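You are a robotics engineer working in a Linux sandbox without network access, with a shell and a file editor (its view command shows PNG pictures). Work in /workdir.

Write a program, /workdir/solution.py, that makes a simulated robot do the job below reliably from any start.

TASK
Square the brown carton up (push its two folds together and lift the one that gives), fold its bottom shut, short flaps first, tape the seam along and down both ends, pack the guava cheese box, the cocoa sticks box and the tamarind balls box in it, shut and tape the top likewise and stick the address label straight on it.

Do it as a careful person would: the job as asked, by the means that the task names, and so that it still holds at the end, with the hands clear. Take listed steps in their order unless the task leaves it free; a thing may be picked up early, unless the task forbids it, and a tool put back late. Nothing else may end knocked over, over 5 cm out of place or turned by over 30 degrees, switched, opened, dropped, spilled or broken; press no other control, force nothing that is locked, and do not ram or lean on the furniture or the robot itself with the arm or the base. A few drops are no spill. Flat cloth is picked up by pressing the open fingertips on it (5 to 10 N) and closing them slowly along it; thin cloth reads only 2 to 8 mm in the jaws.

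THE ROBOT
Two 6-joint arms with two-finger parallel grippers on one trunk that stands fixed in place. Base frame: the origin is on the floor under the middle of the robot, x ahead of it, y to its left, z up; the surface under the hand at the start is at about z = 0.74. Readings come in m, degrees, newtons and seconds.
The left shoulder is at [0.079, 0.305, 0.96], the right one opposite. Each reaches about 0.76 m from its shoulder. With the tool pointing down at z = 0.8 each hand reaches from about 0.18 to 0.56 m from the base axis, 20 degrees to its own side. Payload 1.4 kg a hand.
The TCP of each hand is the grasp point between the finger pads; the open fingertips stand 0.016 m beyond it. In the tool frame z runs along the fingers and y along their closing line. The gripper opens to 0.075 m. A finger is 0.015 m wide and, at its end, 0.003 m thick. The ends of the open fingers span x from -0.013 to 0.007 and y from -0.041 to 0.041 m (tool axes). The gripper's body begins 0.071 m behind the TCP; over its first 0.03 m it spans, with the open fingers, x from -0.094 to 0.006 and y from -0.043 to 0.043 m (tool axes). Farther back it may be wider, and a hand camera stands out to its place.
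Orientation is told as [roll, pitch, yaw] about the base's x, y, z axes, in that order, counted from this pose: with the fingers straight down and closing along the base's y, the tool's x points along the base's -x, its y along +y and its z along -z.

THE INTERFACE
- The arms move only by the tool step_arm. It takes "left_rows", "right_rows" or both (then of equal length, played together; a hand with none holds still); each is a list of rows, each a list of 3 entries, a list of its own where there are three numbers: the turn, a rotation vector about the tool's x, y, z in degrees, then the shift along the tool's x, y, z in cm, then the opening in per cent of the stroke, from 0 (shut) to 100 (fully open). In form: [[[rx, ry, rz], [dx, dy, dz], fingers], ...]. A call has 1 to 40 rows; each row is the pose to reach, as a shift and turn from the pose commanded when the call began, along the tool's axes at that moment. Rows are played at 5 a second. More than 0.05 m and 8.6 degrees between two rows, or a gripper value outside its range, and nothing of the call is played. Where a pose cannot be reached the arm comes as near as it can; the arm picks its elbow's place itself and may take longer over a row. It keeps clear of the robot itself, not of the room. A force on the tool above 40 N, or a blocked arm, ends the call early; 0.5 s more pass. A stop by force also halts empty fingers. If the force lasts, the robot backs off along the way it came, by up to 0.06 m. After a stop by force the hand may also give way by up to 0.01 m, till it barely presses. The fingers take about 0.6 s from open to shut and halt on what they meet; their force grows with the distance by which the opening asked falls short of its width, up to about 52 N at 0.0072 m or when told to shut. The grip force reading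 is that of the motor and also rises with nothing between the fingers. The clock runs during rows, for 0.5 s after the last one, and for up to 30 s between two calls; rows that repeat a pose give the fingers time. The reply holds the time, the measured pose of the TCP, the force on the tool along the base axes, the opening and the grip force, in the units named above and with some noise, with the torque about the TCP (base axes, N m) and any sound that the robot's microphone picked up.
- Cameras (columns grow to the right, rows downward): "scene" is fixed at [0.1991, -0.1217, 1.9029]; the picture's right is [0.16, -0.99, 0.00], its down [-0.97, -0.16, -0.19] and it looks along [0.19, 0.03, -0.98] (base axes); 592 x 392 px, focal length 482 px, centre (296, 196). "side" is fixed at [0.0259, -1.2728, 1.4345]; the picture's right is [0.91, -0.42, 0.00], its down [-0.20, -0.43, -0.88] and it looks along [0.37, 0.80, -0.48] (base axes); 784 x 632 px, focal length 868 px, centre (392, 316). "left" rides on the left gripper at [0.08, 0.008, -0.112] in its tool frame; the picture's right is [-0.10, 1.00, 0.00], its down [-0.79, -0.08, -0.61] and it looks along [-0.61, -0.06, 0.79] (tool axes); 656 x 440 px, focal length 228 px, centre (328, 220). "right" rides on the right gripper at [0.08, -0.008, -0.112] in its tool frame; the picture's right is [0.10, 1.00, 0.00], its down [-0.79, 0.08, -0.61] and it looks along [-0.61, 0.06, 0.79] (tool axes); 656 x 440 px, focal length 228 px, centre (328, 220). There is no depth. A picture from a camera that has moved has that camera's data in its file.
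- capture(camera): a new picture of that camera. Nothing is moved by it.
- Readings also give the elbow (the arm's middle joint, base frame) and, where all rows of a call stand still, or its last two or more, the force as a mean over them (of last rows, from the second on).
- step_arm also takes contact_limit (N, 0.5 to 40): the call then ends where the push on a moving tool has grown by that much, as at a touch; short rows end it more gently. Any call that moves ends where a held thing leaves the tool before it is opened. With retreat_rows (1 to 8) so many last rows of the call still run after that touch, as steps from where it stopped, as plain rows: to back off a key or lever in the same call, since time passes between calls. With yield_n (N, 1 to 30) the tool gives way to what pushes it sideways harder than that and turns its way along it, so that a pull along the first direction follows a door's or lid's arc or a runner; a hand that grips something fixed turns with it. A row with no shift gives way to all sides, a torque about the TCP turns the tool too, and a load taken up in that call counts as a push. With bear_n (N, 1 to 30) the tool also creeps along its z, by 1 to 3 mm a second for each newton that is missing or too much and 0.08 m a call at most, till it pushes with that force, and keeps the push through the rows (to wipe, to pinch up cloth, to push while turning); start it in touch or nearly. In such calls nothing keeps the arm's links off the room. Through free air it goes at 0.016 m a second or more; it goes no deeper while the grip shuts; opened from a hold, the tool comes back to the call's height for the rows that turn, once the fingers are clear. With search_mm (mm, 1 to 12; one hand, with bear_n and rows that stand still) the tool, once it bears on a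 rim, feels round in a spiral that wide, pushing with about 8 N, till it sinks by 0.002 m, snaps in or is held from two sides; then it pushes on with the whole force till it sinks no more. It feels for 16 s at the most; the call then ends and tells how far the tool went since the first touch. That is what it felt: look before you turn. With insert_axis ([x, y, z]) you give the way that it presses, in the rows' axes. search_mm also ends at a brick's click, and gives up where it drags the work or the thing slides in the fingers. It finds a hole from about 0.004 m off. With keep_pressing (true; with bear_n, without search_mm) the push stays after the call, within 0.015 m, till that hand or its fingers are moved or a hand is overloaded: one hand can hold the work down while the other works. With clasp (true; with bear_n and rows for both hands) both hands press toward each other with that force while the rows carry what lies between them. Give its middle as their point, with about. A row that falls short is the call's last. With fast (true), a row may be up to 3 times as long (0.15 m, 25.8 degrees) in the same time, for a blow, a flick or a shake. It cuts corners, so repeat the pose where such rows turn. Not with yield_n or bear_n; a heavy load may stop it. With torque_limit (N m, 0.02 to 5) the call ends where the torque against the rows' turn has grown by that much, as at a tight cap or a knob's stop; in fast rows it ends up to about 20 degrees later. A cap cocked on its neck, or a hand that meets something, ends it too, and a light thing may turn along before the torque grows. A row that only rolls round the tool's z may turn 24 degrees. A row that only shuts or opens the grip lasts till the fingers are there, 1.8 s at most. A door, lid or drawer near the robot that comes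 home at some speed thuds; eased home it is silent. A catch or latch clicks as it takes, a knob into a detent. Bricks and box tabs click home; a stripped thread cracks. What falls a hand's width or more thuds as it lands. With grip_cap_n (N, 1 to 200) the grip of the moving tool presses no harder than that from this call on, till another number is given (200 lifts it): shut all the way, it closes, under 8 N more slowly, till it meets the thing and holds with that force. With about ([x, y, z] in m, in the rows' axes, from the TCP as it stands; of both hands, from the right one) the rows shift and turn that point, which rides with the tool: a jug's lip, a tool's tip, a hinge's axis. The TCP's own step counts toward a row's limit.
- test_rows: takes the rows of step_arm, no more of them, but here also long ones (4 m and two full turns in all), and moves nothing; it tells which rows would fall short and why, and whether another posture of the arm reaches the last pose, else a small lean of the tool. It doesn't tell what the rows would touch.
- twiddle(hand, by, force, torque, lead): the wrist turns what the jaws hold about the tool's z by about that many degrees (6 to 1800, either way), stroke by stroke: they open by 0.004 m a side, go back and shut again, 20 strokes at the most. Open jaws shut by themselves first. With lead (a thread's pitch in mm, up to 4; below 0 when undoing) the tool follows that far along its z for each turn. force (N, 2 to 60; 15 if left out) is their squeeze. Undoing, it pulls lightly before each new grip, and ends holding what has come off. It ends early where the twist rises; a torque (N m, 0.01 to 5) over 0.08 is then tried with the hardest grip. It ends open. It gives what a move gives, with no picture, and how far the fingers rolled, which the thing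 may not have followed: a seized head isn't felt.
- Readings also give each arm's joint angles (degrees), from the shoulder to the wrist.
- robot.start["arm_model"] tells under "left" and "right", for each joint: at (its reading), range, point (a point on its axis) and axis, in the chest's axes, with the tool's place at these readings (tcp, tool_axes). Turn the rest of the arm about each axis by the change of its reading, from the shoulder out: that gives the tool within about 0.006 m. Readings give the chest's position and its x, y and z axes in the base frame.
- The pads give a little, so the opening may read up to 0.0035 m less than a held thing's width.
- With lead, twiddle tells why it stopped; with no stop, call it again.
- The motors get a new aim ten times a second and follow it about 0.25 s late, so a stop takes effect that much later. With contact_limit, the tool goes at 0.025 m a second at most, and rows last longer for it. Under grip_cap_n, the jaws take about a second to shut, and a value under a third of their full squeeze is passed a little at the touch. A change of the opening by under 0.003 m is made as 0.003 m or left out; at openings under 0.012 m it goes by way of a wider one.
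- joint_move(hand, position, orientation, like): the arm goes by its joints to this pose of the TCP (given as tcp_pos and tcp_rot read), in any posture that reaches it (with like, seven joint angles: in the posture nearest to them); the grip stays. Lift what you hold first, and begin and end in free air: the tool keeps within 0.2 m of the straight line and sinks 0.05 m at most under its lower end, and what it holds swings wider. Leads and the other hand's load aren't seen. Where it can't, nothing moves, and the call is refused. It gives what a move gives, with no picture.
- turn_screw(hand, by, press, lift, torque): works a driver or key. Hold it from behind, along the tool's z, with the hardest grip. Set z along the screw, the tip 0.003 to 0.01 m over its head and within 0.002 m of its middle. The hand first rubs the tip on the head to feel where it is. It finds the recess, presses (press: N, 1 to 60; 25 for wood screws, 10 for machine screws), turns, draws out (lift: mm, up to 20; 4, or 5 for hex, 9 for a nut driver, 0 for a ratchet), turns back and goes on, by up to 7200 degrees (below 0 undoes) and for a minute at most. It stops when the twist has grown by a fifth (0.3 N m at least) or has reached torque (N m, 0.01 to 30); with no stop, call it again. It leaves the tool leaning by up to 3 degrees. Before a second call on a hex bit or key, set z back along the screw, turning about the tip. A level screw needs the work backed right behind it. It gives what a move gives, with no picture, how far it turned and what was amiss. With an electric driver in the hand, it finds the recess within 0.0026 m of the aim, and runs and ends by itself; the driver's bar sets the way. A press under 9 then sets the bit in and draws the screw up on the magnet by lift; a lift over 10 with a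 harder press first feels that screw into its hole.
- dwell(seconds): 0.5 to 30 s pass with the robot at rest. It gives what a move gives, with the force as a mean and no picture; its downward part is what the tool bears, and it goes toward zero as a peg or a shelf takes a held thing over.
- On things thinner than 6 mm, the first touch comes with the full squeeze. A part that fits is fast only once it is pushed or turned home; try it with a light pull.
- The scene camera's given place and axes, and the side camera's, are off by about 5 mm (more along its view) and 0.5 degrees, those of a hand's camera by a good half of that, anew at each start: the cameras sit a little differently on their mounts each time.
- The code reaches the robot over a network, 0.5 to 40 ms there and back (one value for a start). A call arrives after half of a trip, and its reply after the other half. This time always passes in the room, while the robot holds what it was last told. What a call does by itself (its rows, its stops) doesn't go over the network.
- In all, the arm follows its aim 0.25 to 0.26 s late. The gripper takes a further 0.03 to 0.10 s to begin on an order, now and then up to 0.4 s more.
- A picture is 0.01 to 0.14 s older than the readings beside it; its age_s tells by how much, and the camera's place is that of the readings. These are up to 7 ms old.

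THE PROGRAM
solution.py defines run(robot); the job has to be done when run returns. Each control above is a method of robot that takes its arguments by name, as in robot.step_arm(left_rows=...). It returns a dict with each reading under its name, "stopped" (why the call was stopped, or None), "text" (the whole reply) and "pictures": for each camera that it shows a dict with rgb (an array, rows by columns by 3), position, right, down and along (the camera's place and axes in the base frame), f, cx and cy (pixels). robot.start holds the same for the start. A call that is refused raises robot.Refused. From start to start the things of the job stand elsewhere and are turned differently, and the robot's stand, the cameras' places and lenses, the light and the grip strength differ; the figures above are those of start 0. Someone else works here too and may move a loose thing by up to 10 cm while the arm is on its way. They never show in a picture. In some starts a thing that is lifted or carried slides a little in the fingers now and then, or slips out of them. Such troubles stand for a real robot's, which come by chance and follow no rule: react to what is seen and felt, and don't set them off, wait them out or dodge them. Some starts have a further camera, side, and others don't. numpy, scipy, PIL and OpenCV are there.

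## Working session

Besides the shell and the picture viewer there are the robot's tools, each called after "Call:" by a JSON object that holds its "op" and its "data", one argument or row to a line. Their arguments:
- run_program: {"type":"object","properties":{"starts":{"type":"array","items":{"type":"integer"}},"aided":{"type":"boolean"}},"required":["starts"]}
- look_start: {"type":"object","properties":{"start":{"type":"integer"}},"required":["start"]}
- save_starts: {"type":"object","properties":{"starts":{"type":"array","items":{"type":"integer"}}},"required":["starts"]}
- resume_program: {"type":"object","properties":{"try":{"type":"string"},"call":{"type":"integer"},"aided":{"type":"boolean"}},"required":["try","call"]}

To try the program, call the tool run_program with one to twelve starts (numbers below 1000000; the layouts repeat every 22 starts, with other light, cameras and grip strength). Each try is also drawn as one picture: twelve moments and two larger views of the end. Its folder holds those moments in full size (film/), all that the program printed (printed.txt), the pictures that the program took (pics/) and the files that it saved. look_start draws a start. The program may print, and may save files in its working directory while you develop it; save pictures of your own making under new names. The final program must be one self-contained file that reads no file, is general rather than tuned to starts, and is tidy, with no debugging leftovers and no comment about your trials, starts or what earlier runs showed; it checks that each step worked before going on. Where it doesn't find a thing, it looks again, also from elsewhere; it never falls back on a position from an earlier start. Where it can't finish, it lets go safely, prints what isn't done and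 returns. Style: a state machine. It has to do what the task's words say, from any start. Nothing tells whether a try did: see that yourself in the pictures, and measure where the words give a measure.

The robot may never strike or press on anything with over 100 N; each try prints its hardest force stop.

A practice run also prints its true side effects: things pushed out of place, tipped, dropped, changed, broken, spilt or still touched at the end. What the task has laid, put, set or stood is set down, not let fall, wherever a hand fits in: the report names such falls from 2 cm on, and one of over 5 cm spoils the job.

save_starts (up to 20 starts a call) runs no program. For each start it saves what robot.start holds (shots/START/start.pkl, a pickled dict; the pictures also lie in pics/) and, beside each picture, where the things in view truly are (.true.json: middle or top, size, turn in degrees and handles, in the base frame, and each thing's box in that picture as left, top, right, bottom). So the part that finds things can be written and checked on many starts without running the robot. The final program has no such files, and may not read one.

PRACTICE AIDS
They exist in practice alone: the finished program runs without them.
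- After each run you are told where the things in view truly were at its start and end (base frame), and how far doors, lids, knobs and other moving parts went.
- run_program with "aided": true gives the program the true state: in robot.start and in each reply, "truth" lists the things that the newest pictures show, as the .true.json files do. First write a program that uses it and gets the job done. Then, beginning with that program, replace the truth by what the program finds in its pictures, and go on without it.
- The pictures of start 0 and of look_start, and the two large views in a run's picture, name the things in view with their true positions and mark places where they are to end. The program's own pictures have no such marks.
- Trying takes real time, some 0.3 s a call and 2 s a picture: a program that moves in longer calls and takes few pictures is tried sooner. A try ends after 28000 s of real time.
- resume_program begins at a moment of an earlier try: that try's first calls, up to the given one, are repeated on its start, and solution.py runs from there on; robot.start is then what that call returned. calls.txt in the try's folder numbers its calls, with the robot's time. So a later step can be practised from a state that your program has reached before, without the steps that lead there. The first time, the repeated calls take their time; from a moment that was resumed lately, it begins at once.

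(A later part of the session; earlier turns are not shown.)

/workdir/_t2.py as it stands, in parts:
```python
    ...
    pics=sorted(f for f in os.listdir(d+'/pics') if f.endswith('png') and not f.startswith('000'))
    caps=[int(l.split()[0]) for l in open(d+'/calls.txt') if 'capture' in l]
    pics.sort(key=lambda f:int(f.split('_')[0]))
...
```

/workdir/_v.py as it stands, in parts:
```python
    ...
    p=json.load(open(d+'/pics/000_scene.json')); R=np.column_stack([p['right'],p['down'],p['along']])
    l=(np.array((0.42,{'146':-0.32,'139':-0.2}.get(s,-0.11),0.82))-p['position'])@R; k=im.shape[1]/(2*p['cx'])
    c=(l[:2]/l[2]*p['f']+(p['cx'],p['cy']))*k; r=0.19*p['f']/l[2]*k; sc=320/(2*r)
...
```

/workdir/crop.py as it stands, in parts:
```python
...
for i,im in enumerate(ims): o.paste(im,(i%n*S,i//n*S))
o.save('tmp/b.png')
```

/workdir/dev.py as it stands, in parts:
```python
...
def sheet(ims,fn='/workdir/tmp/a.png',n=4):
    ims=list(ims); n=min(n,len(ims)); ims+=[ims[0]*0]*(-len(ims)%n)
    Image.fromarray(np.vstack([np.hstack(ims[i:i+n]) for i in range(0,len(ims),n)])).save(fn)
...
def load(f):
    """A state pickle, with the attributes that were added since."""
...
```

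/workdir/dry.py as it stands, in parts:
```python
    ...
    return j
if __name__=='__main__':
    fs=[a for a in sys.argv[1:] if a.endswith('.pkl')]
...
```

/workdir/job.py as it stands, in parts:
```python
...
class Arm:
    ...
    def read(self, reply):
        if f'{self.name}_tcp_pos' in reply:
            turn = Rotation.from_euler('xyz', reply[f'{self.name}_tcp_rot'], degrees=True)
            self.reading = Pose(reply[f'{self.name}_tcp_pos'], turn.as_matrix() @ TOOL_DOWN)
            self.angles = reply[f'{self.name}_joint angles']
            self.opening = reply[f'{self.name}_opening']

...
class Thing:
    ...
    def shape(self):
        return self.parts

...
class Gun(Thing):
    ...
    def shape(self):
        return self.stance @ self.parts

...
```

View /workdir/tmp/c.png

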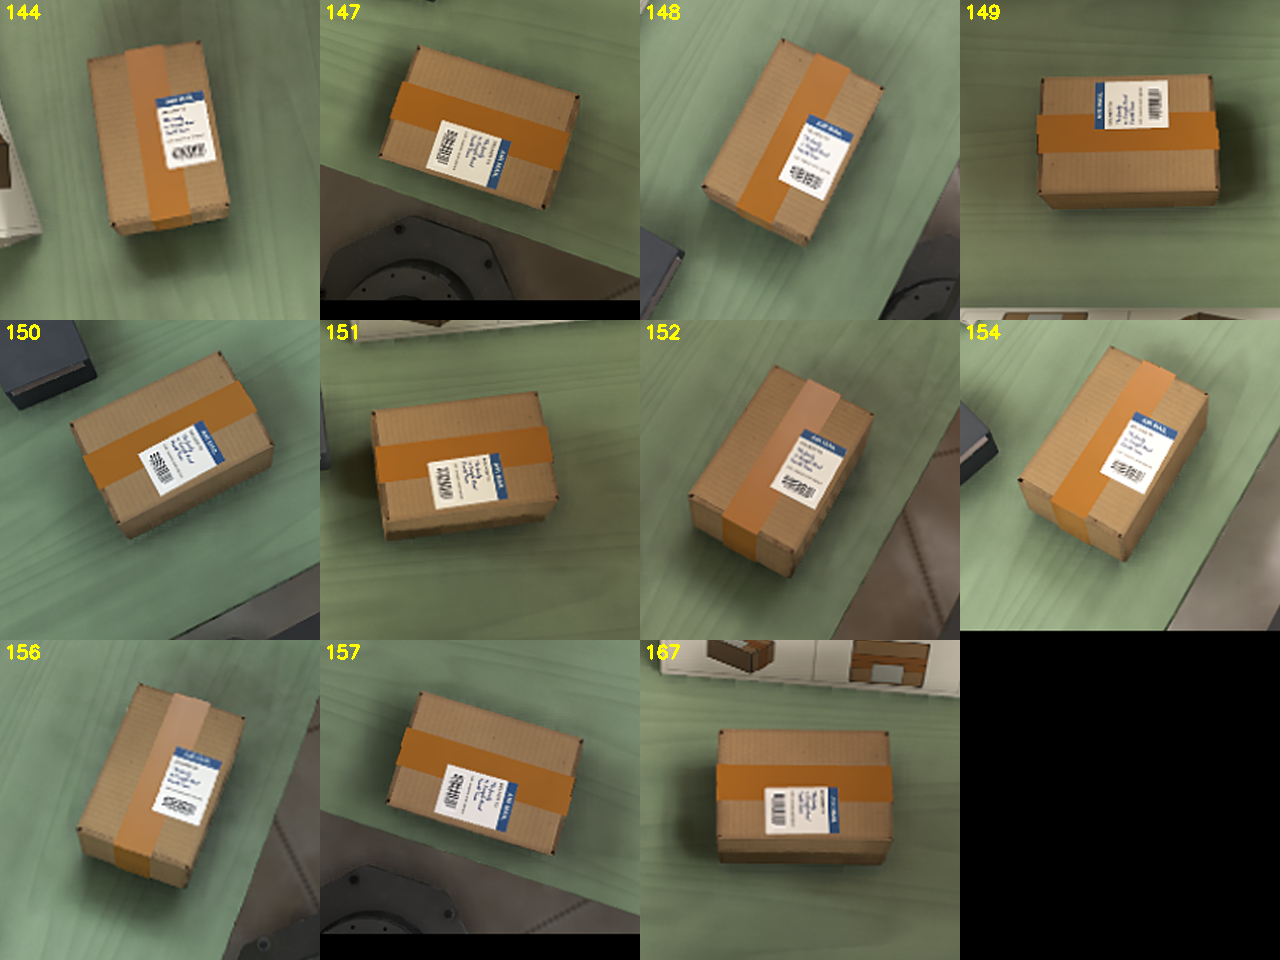

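View /workdir/runs/175_start167/film.png

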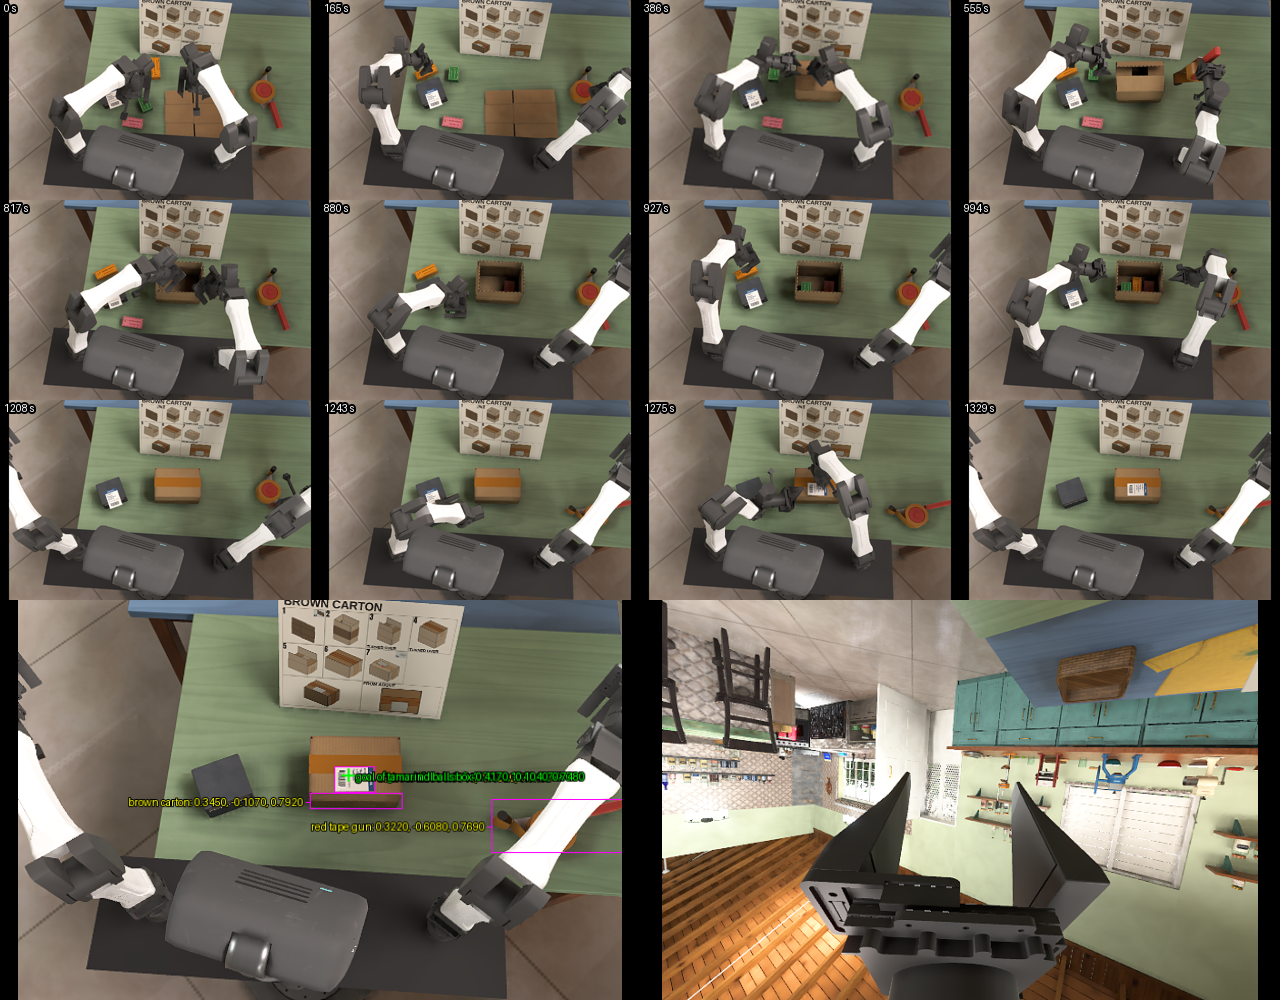

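View /workdir/runs/175_start151/film.png

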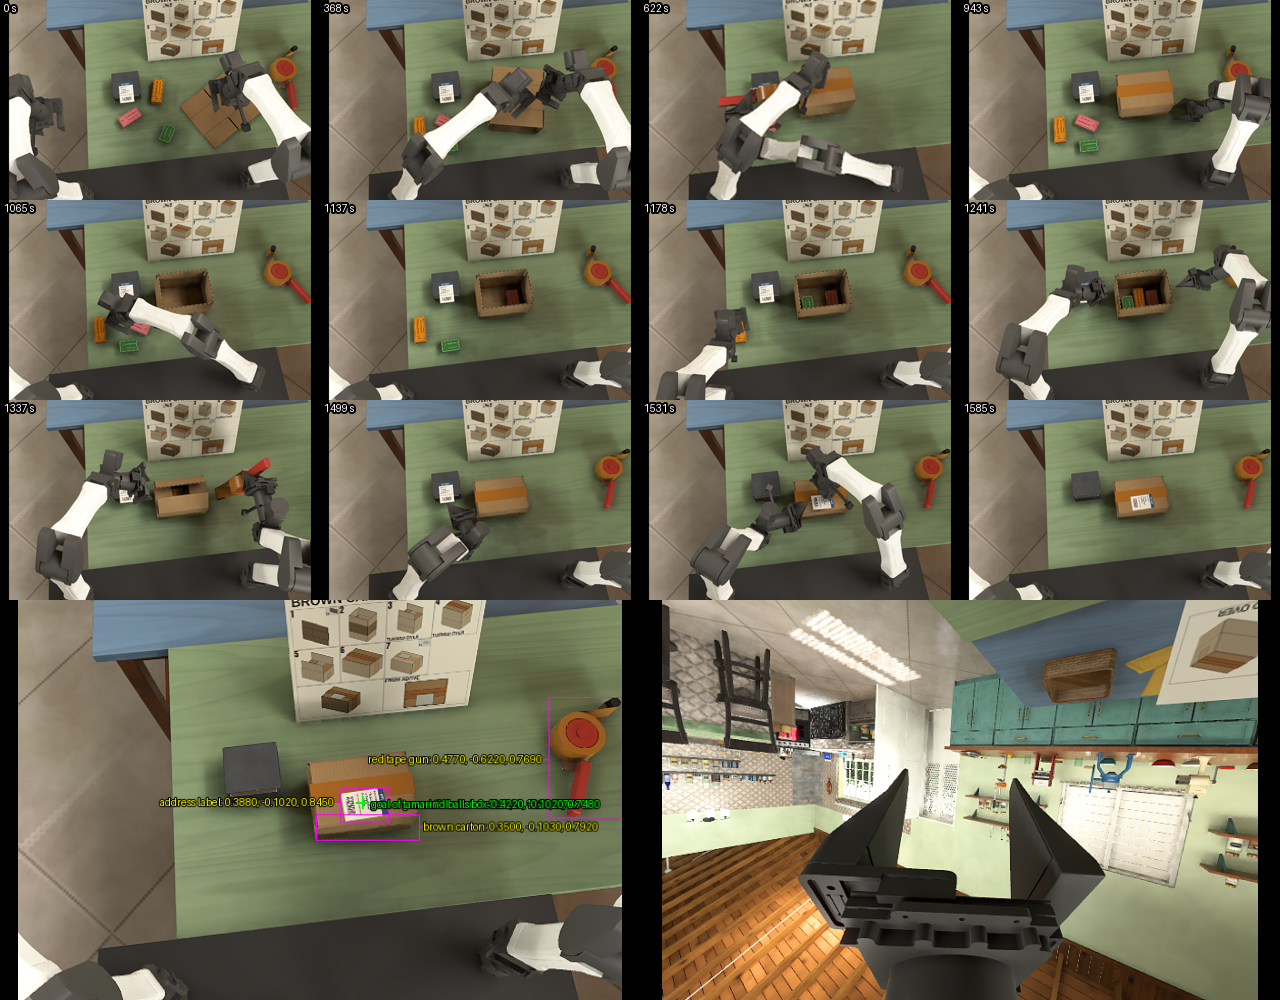

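```bash
cd /workdir && cat > _t.py <<'EOF'
from dev import *
import json
def pics(d):
    caps=[l.split() for l in open(d+'/calls.txt') if 'capture' in l]
    P=sorted((f for f in os.listdir(d+'/pics') if f.endswith('png') and not f.startswith('000')),key=lambda f:int(f.split('_')[0]))
    print(len(caps),len(P)); return [(int(c[0]),float(c[1]),d+'/pics/'+f) for c,f in zip(caps,P)]
def crop(f,at,half,px,tag):
    p=json.load(open(f[:-3]+'json')); R=np.column_stack([p['right'],p['down'],p['along']]); l=(np.array(at)-p['position'])@R
    if l[2]<0.08: return None
    c=l[:2]/l[2]*p['f']+(p['cx'],p['cy']); im=np.array(Image.open(f).convert('RGB'))
    if not(0<c[0]<im.shape[1] and 0<c[1]<im.shape[0]): return None
    r=min(half*p['f']/l[2],260); sc=px/(2*r); o=cv2.warpAffine(im,np.c_[np.eye(2)*sc,-(c-r)*sc],(px,px),flags=cv2.INTER_AREA); cv2.putText(o,tag,(2,12),0,0.42,(255,255,0),1); return o
if __name__=='__main__':
    L=[o for n,t,f in pics('runs/175_start167') if 'scene' in f and t<1260 for o in[crop(f,(0.38,-0.55,0.76),0.22,108,f'{n} {t:.0f}')] if o is not None]
    print(len(L)); sheet(L[:96],n=12)
    L=[o for n,t,f in pics('runs/175_start151') if 600<t<1060 and ('scene' not in f or 620<t<700) for o in[crop(f,(0.42,-0.11,0.85),0.2,216,f'{n} {t:.0f}')] if o is not None]
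    print(len(L)); sheet(L[::max(1,len(L)//24+1)],'tmp/b.png',n=6)
EOF
python3 _t.py
```

```text
229 229
66
288 288
15
```

View /workdir/tmp/a.png

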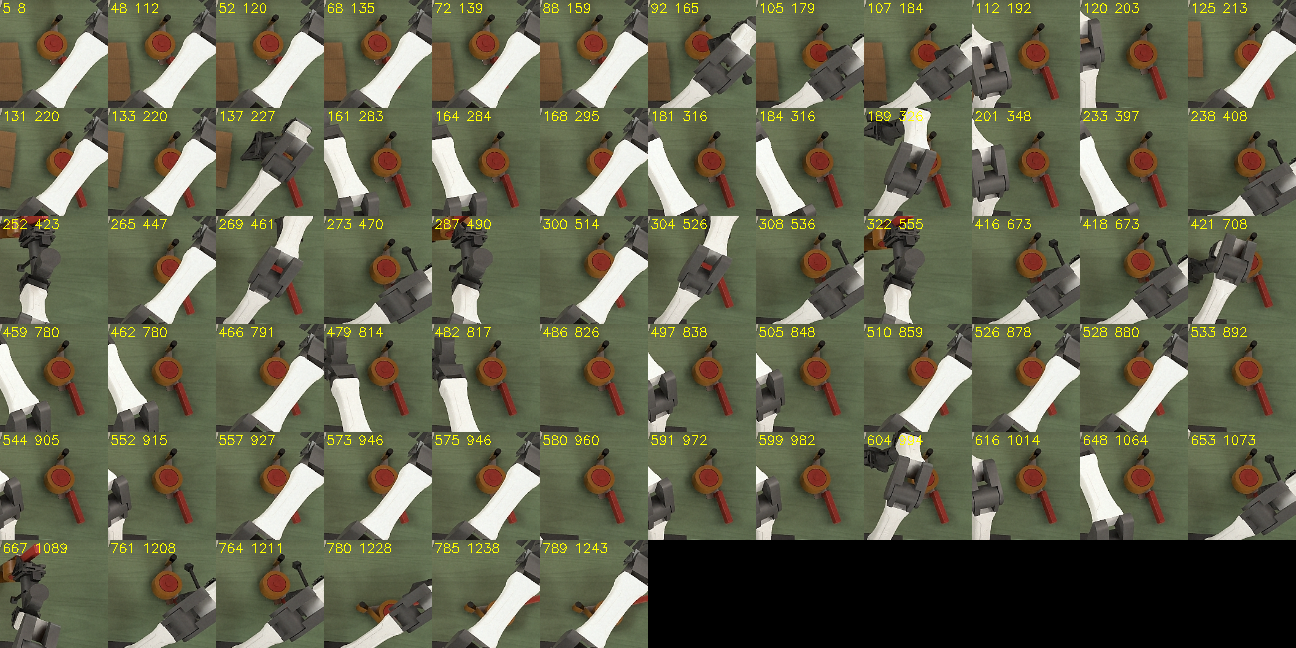

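View /workdir/tmp/b.png

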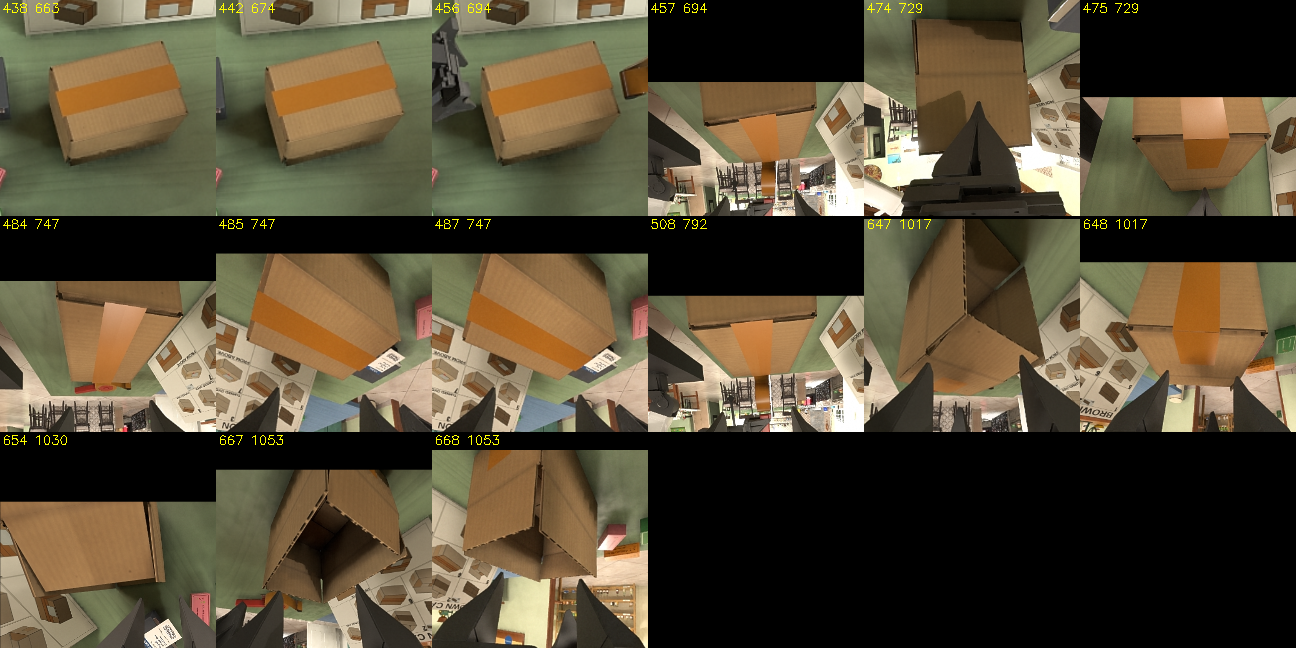

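```bash
cd /workdir && cmp job.py solution.py && echo same && wc -l solution.py && python3 -c "import ast;ast.parse(open('solution.py').read());print('ok')" && grep -n "open(\|np.load\|imread\|pickle\|truth" solution.py | head; ls -t | head -20
```

```text
same
2705 solution.py
ok
_t.py
tmp
runs
_v.py
solution.py
cfg.json
shots
job.py
_e.py
__pycache__
harness.py
_t2.py
exp.py
R
jit.py
_t3.py
dry.py
_r.sh
dev.py
parts
```

```bash
cd /workdir && ls runs | tail -5; ls -d runs/*175* 2>/dev/null; for d in runs/*175*; do ls $d | head -30; done; grep -n "home" solution.py | head -60
```

```text
175_start152
175_start154
175_start156
175_start157
175_start167
runs/175_start144
runs/175_start147
runs/175_start148
runs/175_start149
runs/175_start150
runs/175_start151
runs/175_start152
runs/175_start154
runs/175_start156
runs/175_start157
runs/175_start167
calls.txt
film
film.png
pics
printed.txt
solution.py
calls.txt
film
film.png
pics
printed.txt
solution.py
calls.txt
film
film.png
pics
printed.txt
solution.py
calls.txt
film
film.png
pics
printed.txt
solution.py
calls.txt
film
film.png
pics
printed.txt
solution.py
calls.txt
film
film.png
pics
printed.txt
solution.py
calls.txt
film
film.png
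pics
printed.txt
solution.py
calls.txt
film
film.png
pics
printed.txt
solution.py
calls.txt
film
film.png
pics
printed.txt
solution.py
calls.txt
film
film.png
pics
printed.txt
solution.py
calls.txt
film
film.png
pics
printed.txt
solution.py
366:        self.home = None
450:    def home_pose(self):
451:        return Pose((*self.home[:2], TABLE), rz(self.home[2]))
957:        if thing.home is not None and not thing.handled:
958:            thing.home += best - before
1163:    def push_home(self, arm, way):
1493:        rig.push_home(arm, way)
1889:        self.gun.home = self.gun.x.copy()
1982:        if not (self.slide_gun(self.gun_places(gun.pose, zones)) or self.fetch_gun(self.gun_places(gun.home_pose, zones))):
2453:        home = gun.home_pose
2454:        if gun.pose.is_near(home, 0.025, 12):
2456:        places = [home.toward(gun.pose, share) for share in (0, 0.1, 0.2)]
2457:        if not (gun.pose.is_near(home, 0.26, 75) and self.slide_gun(places)):
2458:            nearby = self.gun_places(home, self.carton.bulk())[0]
```

```bash
cd /workdir && grep -n "^class \|^def \|    def " solution.py | head -260
```

```text
28:class Trouble(Exception):
32:class Moved(Trouble):
38:def cos_sin(angle):
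42:def rx(angle):
47:def ry(angle):
52:def rz(angle):
57:def norm(vectors):
61:def unit(vectors):
65:def heading(vector):
69:def nearest(angle, wanted, period=180):
74:def aim(azimuth, dip, roll=0):
79:class Pose:
82:    def __init__(self, p=(0, 0, 0), R=np.eye(3), wrench=np.zeros(6)):
85:    def __matmul__(self, other):
91:    def yaw(self):
94:    def inverse(self):
97:    def moved(self, shift):
100:    def raised(self, height):
103:    def backed(self, distance):
106:    def turned(self, R):
109:    def pressing(self, force, at=TIP):
112:    def turn_to(self, other):
115:    def is_near(self, other, distance, angle):
118:    def toward(self, other, share):
124:def rotation(vector):
128:def tip_at(point, R, tip=TIP):
136:def block(low, high):
141:def disc(middle, radius, low, high):
147:def beads(first, last, radius, count):
152:def lattice(low, high, step=0.025):
158:def placed(pose, balls):
162:def ball_gap(some, others):
166:class Solids:
169:    def __init__(self, blocks):
175:    def gaps(self, balls):
181:    def gap(self, balls):
198:class Arm:
214:    def __init__(self, name):
228:    def read(self, reply):
236:    def cargo(self):
240:    def shed_load(self):
245:    def bearing(self, point):
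248:    def upright(self, point):
253:    def joints(self, pose):
269:    def slack(self, pose):
274:    def chain(self, q):
286:    def tool(self, q):
289:    def torques(self, q, wrench):
302:    def misreading(self, q, wrench):
308:    def footing(self):
312:    def order(self, pose):
318:    def row(self, order, jaws):
324:    def pose(self):
330:    def lag(self):
334:    def balls(self, q, jaws=None):
347:    def bulk(self, pose, jaws=None):
356:class Thing:
361:    def __init__(self, name, colours, parts=None):
369:    def pose(self):
372:    def put(self, pose):
375:    def guises(self):
379:    def shape(self):
382:    def blocks(self):
385:    def bulk(self):
390:class Box(Thing):
393:    def __init__(self, name, colours, size, weight=0.0):
401:    def grip(self, turn, shift, lean, cant, raised_for=0):
406:    def end_grip(self, turn):
413:class Gun(Thing):
433:    def __init__(self):
442:    def on_edge(self):
446:    def stance(self):
450:    def home_pose(self):
453:    def guises(self):
456:    def shape(self):
459:    def bulk(self):
464:class Label(Thing):
472:    def __init__(self):
477:    def shape(self):
481:    def tipped(angle, x):
486:    def grip(slant, roll):
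491:class Carton(Thing):
502:    def __init__(self):
509:    def corner(self):
513:    def upper(self):
517:    def lower(self):
520:    def stance(self):
529:    def middle(self):
533:    def balls(self):
537:    def rim(self):
541:    def roof(self):
546:    def base(self):
550:    def shear(self, corner):
556:    def made_up(cls, place, bed):
562:    def at(self, place):
568:    def tumbled(self, bed):
576:    def name_sides(self, yaw):
582:    def wall(self, k):
594:    def flap(self, k, angle):
599:    def shape(self):
628:class Mount:
631:    def __init__(self):
636:class View:
639:    def __init__(self, picture, owner, arms, table_tints):
654:    def mount(self):
658:    def pose(self):
664:    def project(self, points, pose=None):
670:    def on_table(self, pixels):
676:    def sort_colours(self, known_tints):
697:    def shows(self, colour):
700:    def mask_robot(self):
710:    def draw(self, blocks):
720:    def evidence(self, thing, others):
733:    def outline(self, thing):
742:        def samples():
749:    def outline_term(self, thing, evidence, reach):
767:def within_print(brightness):
773:def look_up(image, pixels):
781:def improve(priors, terms, tolerance):
804:def fit(priors, evidence, reaches, extra_terms=()):
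812:def inner_points(thing, count=90):
821:def agreement(evidence, points):
831:def outline_match(evidence, slack=3):
842:def is_there(thing, evidence):
848:def is_gone(thing, evidence):
852:def search(thing, evidence, spots, yaws):
860:def grid(centre, half_x, half_y, step):
866:def fingertip_term(views):
885:class World:
888:    def __init__(self):
899:    def obstacles(self, but=(), floor=TABLE, also=()):
906:    def depth_on_top(self, points):
910:    def find_table(self, views):
913:        def seen(colour):
928:    def evidence(self, thing, views):
933:    def locate(self, thing, views):
962:    def shows_packed(self, box, view):
974:    def fit_shape(self, views):
981:    def locate_label(self, views):
993:    def see_label(expected, views):
1005:    def orient_flat_carton(self, views):
1007:        def darkness(turn):
1020:    def guess_wrist(self, arm, views):
1026:        def suits(offsets):
1032:    def calibrate(self, views, things, reaches, extra_terms):
1046:def largest_patch(mask):
1056:class Rig:
1059:    def __init__(self, robot, world):
1068:    def other(self, arm):
1071:    def call(self, tool, **arguments):
1083:    def look(self, owner):
1088:    def play(self, paths, **options):
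1113:    def is_harmless(self, stop):
1118:    def would_clash(self, arm, pose, other_poses):
1126:    def move_together(self, ways, speed=0.1, jaws=None, **options):
1140:    def move(self, arm, *way, speed=0.1, **options):
1143:    def grip(self, arm, jaws, force=200):
1147:    def settle(self, *arms):
1153:    def shove(self, arm, goal, load):
1163:    def push_home(self, arm, way):
1172:    def travel(self, arm, goal, jaws=None):
1187:    def get_in_step(self, arm):
1199:    def room(self, arm, q, obstacles, jaws=None, tip_weight=1):
1206:    def ease(self, arm, poses, obstacles, jaws=None):
1217:    def route(self, arm, goal, jaws):
1223:        def gaps(q, opening):
1230:        def free(q):
1235:        def steps(a, b):
1238:        def clear(a, b):
1254:def shortest_path(lengths, passable):
1271:def least(*margins):
1280:def ranked(options, ease, enough):
1292:def best_of(options, ease, enough=8):
1296:def choose(options, ease, what, enough=8):
1310:class Skills:
1313:    def __init__(self, robot):
1319:    def park(self, *arms):
1323:    def recover(self):
1332:    def withdraw(self, arm):
1343:    def put_back(self, arm):
1347:    def face(self, arm, target, dips=(60, 45, 75), distances=(0.3, 0.36, 0.25, 0.45)):
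1358:    def find(self, thing, *arms):
1378:    def take_stock(self):
1385:    def approach(self, thing, poses, jaws):
1397:    def seems_moved(self, thing, arm):
1404:    def close_in(self, ways, speed=0.05):
1410:    def touch_down(self, arm, pose):
1415:    def take(self, arm, thing, grip, force=200, away=Pose.raised):
1431:    def pinch(self, arm):
1436:    def braces(self, arm, carton, other_poses, offsets=(-0.01, -0.04, 0.04), enough=30):
1442:        def ease(pose):
1451:    def brace(self, arm, other_poses, **where):
1462:    def unbrace(self, arm):
1468:    def wedge_in(self, arm, ready, taken):
1480:        def shortfall(sway):
1495:    def release(self, arm):
1502:    def put_down(self, arm, place):
1508:    def carry_box(self, box, *choices):
1512:        def ease(arm, pose):
1515:        def holds_at(place):
1520:        def way_ease(way):
1538:    def drag(self, thing, arm, way, jaws, load):
1550:    def drag_out(self, thing, is_good):
1557:        def way(place, dip, roll, azimuth):
1560:        def ease(option):
1569:    def free_places(self, thing, zones, spots, yaws, margin=0.035, depth=0.025):
1579:    def gun_ease(self, place, grip=Gun.GRIP):
1585:    def slide_gun(self, places):
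1600:    def fetch_gun(self, places):
1605:        def grip(lean, cant=0):
1608:        def ease(hold):
1623:    def plan_haul(self, carton, beds, places, obstacles=None):
1637:        def sequel(after, place):
1640:        def support(haul, place):
1646:        def ease(plan):
1655:class Pinch:
1660:    def __init__(self, carton, k, offset, slant, side):
1673:    def room(self, pose):
1680:class Haul:
1683:    def __init__(self, rig, obstacles, arm, pinch, start, tilt):
1689:    def taken(self):
1693:    def way_in(self):
1697:    def way_out(self, end):
1700:    def flight(self, end, lift):
1705:    def ease_to(self, end, lift):
1719:class Seat:
1727:    def __init__(self, rig):
1733:    def slip(self, x):
1736:    def blocks(self):
1739:    def measure(self):
1745:    def follow(self):
1752:class Strip:
1761:    def __init__(self, rig, carton):
1767:    def down_wall(self):
1771:    def normal(self, place):
1774:    def gun_at(self, place, push=0):
1780:    def feel(self, place):
1785:    def roll(self, stretch, rips):
1804:    def round_corner(self, last, coming):
1810:    def cut(self):
1817:def viewpoint(target, axes, distance):
1822:def column(pose):
1827:def by_distance(spots, point):
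1833:class Job(Skills):
1836:    def __init__(self, robot):
1842:    def run(self, state=0):
1863:    def survey(self):
1891:    def survey_poses(self, arm, count=10):
1907:    def lay_out(self):
1915:        def places(turns, weights=1):
1920:        def room(place, points):
1923:        def squaring_ease(place):
1947:    def flat_goal(self):
1950:    def sliding_path(self, spot):
1958:    def make_room(self):
1962:    def keep_clear(self, more_zones=(), gun_overlap=0.03):
1972:    def gun_places(self, pose, zones):
1979:    def move_gun(self, zones):
1986:    def slide_carton(self):
1999:    def drag_carton(self, spot):
```

```bash
cd /workdir && sed -n 356,462p solution.py; sed -n 805,975p solution.py
```

```text
class Thing:
    """A thing on the table, made of cuboids. x begins with its place and yaw."""

    period, thinnest = 180, 0.01

    def __init__(self, name, colours, parts=None):
        self.name, self.colours, self.parts = name, colours, parts
        self.x = np.zeros(3)
        self.sigma = np.array([0.03, 0.03, 15.0])
        self.on_table = self.handled = False
        self.home = None

    @property
    def pose(self):
        return Pose((self.x[0], self.x[1], TABLE), rz(self.x[2]))

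    def put(self, pose):
        self.x[:3] = *pose.p[:2], pose.yaw

    def guises(self):
        """The values of x for all the ways in which the thing may rest on its place."""
        return [self.x.copy()]

    def shape(self):
        return self.parts

    def blocks(self):
        return self.pose @ self.shape()

    def bulk(self):
        """The cuboids that the arms keep clear of."""
        return self.blocks()


class Box(Thing):
    HANG = 0.036

    def __init__(self, name, colours, size, weight=0.0):
        length, width, height = self.size = size
        self.weight, self.jaws = weight, width + 0.022
        self.balls = np.vstack([beads(((height - length) / 2, y, height / 2), ((length - height) / 2, y, height / 2),
                                      height / 2, 4) for y in ((height - width) / 2, (width - height) / 2)])
        corners = block((-length / 2, -width / 2, 0), (length / 2, width / 2, height))
        super().__init__(name, colours, corners[None])

    def grip(self, turn, shift, lean, cant, raised_for=0):
        """A tool pose across the box, leaning along it and canted to one side."""
        height = 0.021 + 0.0006 * max(abs(cant), abs(raised_for))
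        return Pose(R=rz(turn)) @ Pose((shift, 0, height), rx(cant) @ aim(0, 90 - lean))

    def end_grip(self, turn):
        """A tool pose at one end, such that the other end hangs down when the tool is upright."""
        reach, height = self.size[0] - 0.02, self.size[2] - 0.014
        lean = math.degrees((self.HANG - height) / reach)
        return Pose(R=rz(turn)) @ tip_at((self.size[0] / 2 - reach, 0, height), aim(0, 90 - lean))


class Gun(Thing):
    """The tape gun on its side: the handle toward -x, the roller toward +x.

    The last entry of x tells whether it stands on its edge instead, as it may after a fall.
    """

    period = 360
    MIDDLE = 0.029
    HUB = np.array([0.038, 0.0075, 0])
    CORE = disc(HUB, 0.0355, 0.055, 0.056)
    ROLLER = np.array([0.1415, -0.0505, MIDDLE])
    RADIUS = 0.012
    GRIP = Pose((-0.04, -0.017, 0.024), aim(180, 90))
    SLIDING_GRIPS = [Pose((x, -0.017, 0.028), aim(0, dip))
                     for x, dip in ((-0.08, 90), (-0.07, 75), (-0.11, 90), (-0.1, 65))] + [GRIP]
    ON_EDGE = tip_at((HUB[0], 0, 0.054), rx(-90) @ rz(-21), HUB + MIDDLE * UP)
    weight, jaws = 3.5, 0.05
    BALLS = np.vstack([beads((-0.14, -0.017, MIDDLE), (-0.03, -0.017, MIDDLE), 0.019, 5),
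                       beads((0.1, -0.03, MIDDLE), (0.135, -0.046, MIDDLE), 0.022, 2)])

    def __init__(self):
        handle = block((-0.153, -0.027, 0.013), (-0.02, -0.008, 0.045))
        self.balls = np.vstack([self.BALLS] + [(*(self.HUB + rz(60 * k) @ (0.03, 0, self.MIDDLE)), 0.025)
                                               for k in range(6)])
        super().__init__('tape gun', {'red': 1, 'orange': 1, 'pink': 0.8, 'card': 0.8},
                         np.array([handle, *disc(self.HUB, 0.054, 0.004, 0.054)]))
        self.x, self.sigma = np.zeros(4), np.r_[self.sigma, 0]

    @property
    def on_edge(self):
        return self.x[3] > 0

    @property
    def stance(self):
        return self.ON_EDGE if self.on_edge else Pose()

    @property
    def home_pose(self):
        return Pose((*self.home[:2], TABLE), rz(self.home[2]))

    def guises(self):
        return [np.r_[self.x[:3], on_edge] for on_edge in ((0, 1) if self.handled or self.on_edge else (0,))]

    def shape(self):
        return self.stance @ self.parts

    def bulk(self):
        head = block((0.08, -0.063, 0), (0.154, 0, 0.056))
        return self.pose @ self.stance @ np.array([head, self.parts[0], *self.parts[1::2]])

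    """Fit outlines from coarse to fine; evidence holds an image for each (thing, view)."""
    for reach in reaches:
        terms = [(view.outline_term(thing, image, reach), (thing, view.owner))
                 for (thing, view), image in evidence.items()]
        improve(priors, [term for term in terms if term[0]] + list(extra_terms), reach / 2.5)


def inner_points(thing, count=90):
    """Points spread through the thing, in its own frame."""
    random, parts = np.random.default_rng(0), thing.shape()
    edges = parts[:, [4, 2, 1]] - parts[:, :1]
    volumes = norm(edges).prod(1)
    chosen = random.choice(len(parts), count, p=volumes / volumes.sum())
    return parts[chosen, 0] + np.einsum('ni,nij->nj', random.random((count, 3)), edges[chosen])


def agreement(evidence, points):
    """How well each point of some rows of points lies in the thing's colours, from -1 to 1."""
    total, seen = 0, 0
    for (_, view), image in evidence.items():
        pixels, depths = view.project(points)
        values = look_up(image, pixels) * (depths > 0.03)
        total, seen = total + values, seen + np.abs(values)
    return total / np.maximum(seen, 1)


def outline_match(evidence, slack=3):
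    """The share of the outline in view that has the thing's colours inside and others outside."""
    matches, seen = 0, 10
    for (thing, view), image in evidence.items():
        samples, outward = view.outline(thing)
        inside, outside = (look_up(image, samples() + step * outward) for step in (-slack, slack))
        matches += ((inside > 0.4) & (outside < -0.4)).sum()
        seen += (np.abs(inside * outside) > 0.16).sum()
    return matches / seen


def is_there(thing, evidence):
    """Whether the pictures speak for the thing's place, and less against it."""
    votes = agreement(evidence, thing.pose @ inner_points(thing)[None])
    return (votes > 0.2).mean() > max(0.25, 1.2 * (votes < -0.2).mean())


def is_gone(thing, evidence):
    return (agreement(evidence, thing.pose @ inner_points(thing)[None]) < -0.2).mean() > 0.4


def search(thing, evidence, spots, yaws):
    """Put the thing at the spot and the yaw that agree best with the pictures."""
    points = inner_points(thing)
    scores = np.array([agreement(evidence, spots[:, None] + points @ rz(yaw).T).mean(1) for yaw in yaws])
    k, spot = np.unravel_index(scores.argmax(), scores.shape)
    thing.put(Pose(spots[spot], rz(yaws[k])))


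def grid(centre, half_x, half_y, step):
    """Spots on the table round a centre."""
    x, y = np.mgrid[-half_x:half_x + 1e-6:step, -half_y:half_y + 1e-6:step].reshape(2, -1)
    return np.c_[x + centre[0], y + centre[1], np.full(len(x), TABLE)]


def fingertip_term(views):
    """Ties a hand's camera to the open fingers, whose tips stand still in all of its pictures."""
    view = views[0]
    shade = np.median([other.rgb[..., 1] for other in views], 0).astype(np.float32)
    patch = np.dstack(np.meshgrid(np.arange(-20, 20, 0.25), np.arange(-16, 32, 0.25)))
    tips = []
    for expected in view.project(FINGERTIPS, view.told)[0]:
        values = look_up(shade, expected + patch)
        dark, light = np.percentile(values, 4), np.median(values[:80])
        if dark > 0.75 * light:
            raise Trouble(f'the {view.owner.name} camera does not show the fingers')
        finger = (expected + patch)[largest_patch(values < (dark + light) / 2)]
        top = finger[:, 1].min()
        tips.append((finger[finger[:, 1] < top + 2, 0].mean(), top))
    return lambda: np.tile((view.project(FINGERTIPS, view.mount)[0] - tips).ravel(), 10), (view.owner,)


# ------------------------------------------------------------------------------ the world

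class World:
    """What is known of the table and of the things on it."""

    def __init__(self):
        self.carton, self.gun, self.label = Carton(), Gun(), Label()
        self.feeder = Box('label feeder', {'grey': 1, 'white': 0.8, 'blue': 0.8}, (0.108, 0.116, 0.073))
        self.boxes = [Box('guava cheese box', {'pink': 1, 'red': 0.8, 'white': 0}, (0.095, 0.048, 0.032), 1.7),
                      Box('cocoa sticks box', {'orange': 1, 'card': 0.5, 'white': 0}, (0.11, 0.044, 0.036), 1.2),
                      Box('tamarind balls box', {'green': 1, 'white': 0}, (0.075, 0.05, 0.038), 0.9)]
        self.things = [self.carton, self.gun, self.feeder, *self.boxes]
        self.top = None
        # Till the leaflet has been seen, the arms keep off the table's far side.
        self.leaflet = block((0.58, -0.7, TABLE), (0.9, 0.1, TABLE + 0.3))

    def obstacles(self, but=(), floor=TABLE, also=()):
        """The table, the robot's own stand, the leaflet and the things, with some that are thought of."""
        fixtures = [block((0.1, -1, 0.5), (1.3, 0.6, floor)), block((-0.2, -0.43, 0.83), (0.17, 0.43, 0.9)),
                    self.leaflet]
        things = [thing for thing in self.things + [self.label] if thing.on_table and thing not in but]
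        return Solids(np.concatenate([fixtures] + [thing.bulk() for thing in (*things, *also)]))

    def depth_on_top(self, points):
        """How far points lie inside the table top's edges."""
        return (self.top.half[0] - np.abs(points @ self.top.axes[0].T - self.top.origin[0]))[..., :2].min(-1)

    def find_table(self, views):
        """Find the table's top, and the leaflet that leans back from its foot on it."""
        spots = grid((0.55, -0.2), 0.5, 0.75, 0.005).reshape(201, -1, 3)
        def seen(colour):
            return np.array([look_up(view.shows(colour) * (1 - view.robot), view.project(spots)[0])
                             * (norm(spots - view.pose.p) < 2.2 * (view.pose.p[2] - TABLE))
                             for view in views])
        green = seen('table').any(0)
        (x, y), size, yaw = cv2.minAreaRect(spots[largest_patch(green)][:, :2].astype(np.float32))
        half = np.r_[size, 0.01] / 2
        self.top = Solids([Pose((x, y, TABLE), rz(yaw)) @ block(-half, half)])
        sheet = spots[largest_patch(seen('white').any(0) & ~green & (self.depth_on_top(spots) > 0))]
        yaw = max(range(-40, 41), key=lambda a: ((sheet - sheet.mean(0)) @ rz(a))[:, 0].min())
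        local = sheet @ rz(yaw)
        foot = local[local[:, 0] < local[:, 0].min() + 0.03]
        self.leaflet = (Pose(rz(yaw) @ (foot[:, 0].min(), 0, TABLE), rz(yaw) @ ry(15))
                        @ block((0, foot[:, 1].min() - 0.01, 0), (0.15, foot[:, 1].max() + 0.01, 0.31)))

    def evidence(self, thing, views):
        beneath = self.feeder if thing is self.label else None
        others = [other for other in self.things if other.on_table and other not in (thing, beneath)]
        return {(thing, view): view.evidence(thing, others) for view in views}

    def locate(self, thing, views):
        """Fit a thing to the pictures: at its last place, near it, or else anywhere on the table.

        A thing that someone else has moved belongs where they have put it.
        """
        evidence, before = self.evidence(thing, views), thing.x.copy()
        spots = grid((0.48, -0.2), 0.32, 0.6, 0.01)
        spots = spots[self.depth_on_top(spots) > 0.02]
        spots = spots[Solids([self.leaflet]).gaps(np.c_[spots + 0.02 * UP, 0 * spots[:, 0]]) > 0.01]
        searches = [(grid(before, 0, 0, 1), before[2:3]),
                    (grid(before, 0.04, 0.04, 0.005), before[2] + np.arange(-16, 17, 4)),
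                    (spots, np.arange(0, thing.period, 7.5))]
        best, to_beat = before, 0.4
        for guise, (spots, yaws) in itertools.product(thing.guises(), searches if thing.on_table else searches[2:]):
            if to_beat < 0.85:
                thing.x = guise.copy()
                search(thing, evidence, spots, yaws)
                fit({thing: thing.x.copy()}, evidence, (12, 8, 6, 4, 3, 3, 2, 2))
                if is_there(thing, evidence) and outline_match(evidence) >= to_beat:
                    best, to_beat = thing.x.copy(), outline_match(evidence) + 0.08
        thing.x = best
        thing.x[2] = nearest(best[2], before[2], thing.period)
        if best is before:
            return False
        if thing.home is not None and not thing.handled:
            thing.home += best - before
        thing.on_table, thing.handled = True, False
        return True

    def shows_packed(self, box, view):
        """Whether a picture shows a box through the open carton's mouth. Card in deep shade looks orange, too."""
        mouth = view.draw(self.carton.rim @ block((-0.09, -0.06, 0.07), (0.09, 0.06, 0.07))[None])[0] * (1 - view.robot)
        hues = [name for name in COLOURS if box.colours.get('green' if name == 'table' else name, 0) > 0.7]
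        if 'orange' in hues:
            light = view.rgb.max(2)
            card = light[mouth * view.shows('card') > 0]
            mouth *= light > (0.6 * np.median(card) if len(card) else 255)
        pixel = norm(view.pose.p - self.carton.middle.p) / view.focal
        patch = cv2.morphologyEx(mouth * sum(map(view.shows, hues)), cv2.MORPH_OPEN, np.ones((round(0.012 / pixel),) * 2))
        return patch.sum() * pixel ** 2 > 0.025 ** 2

    def fit_shape(self, views):
        """Fit the angles of the carton's walls and flaps, too; this takes views from several sides."""
```

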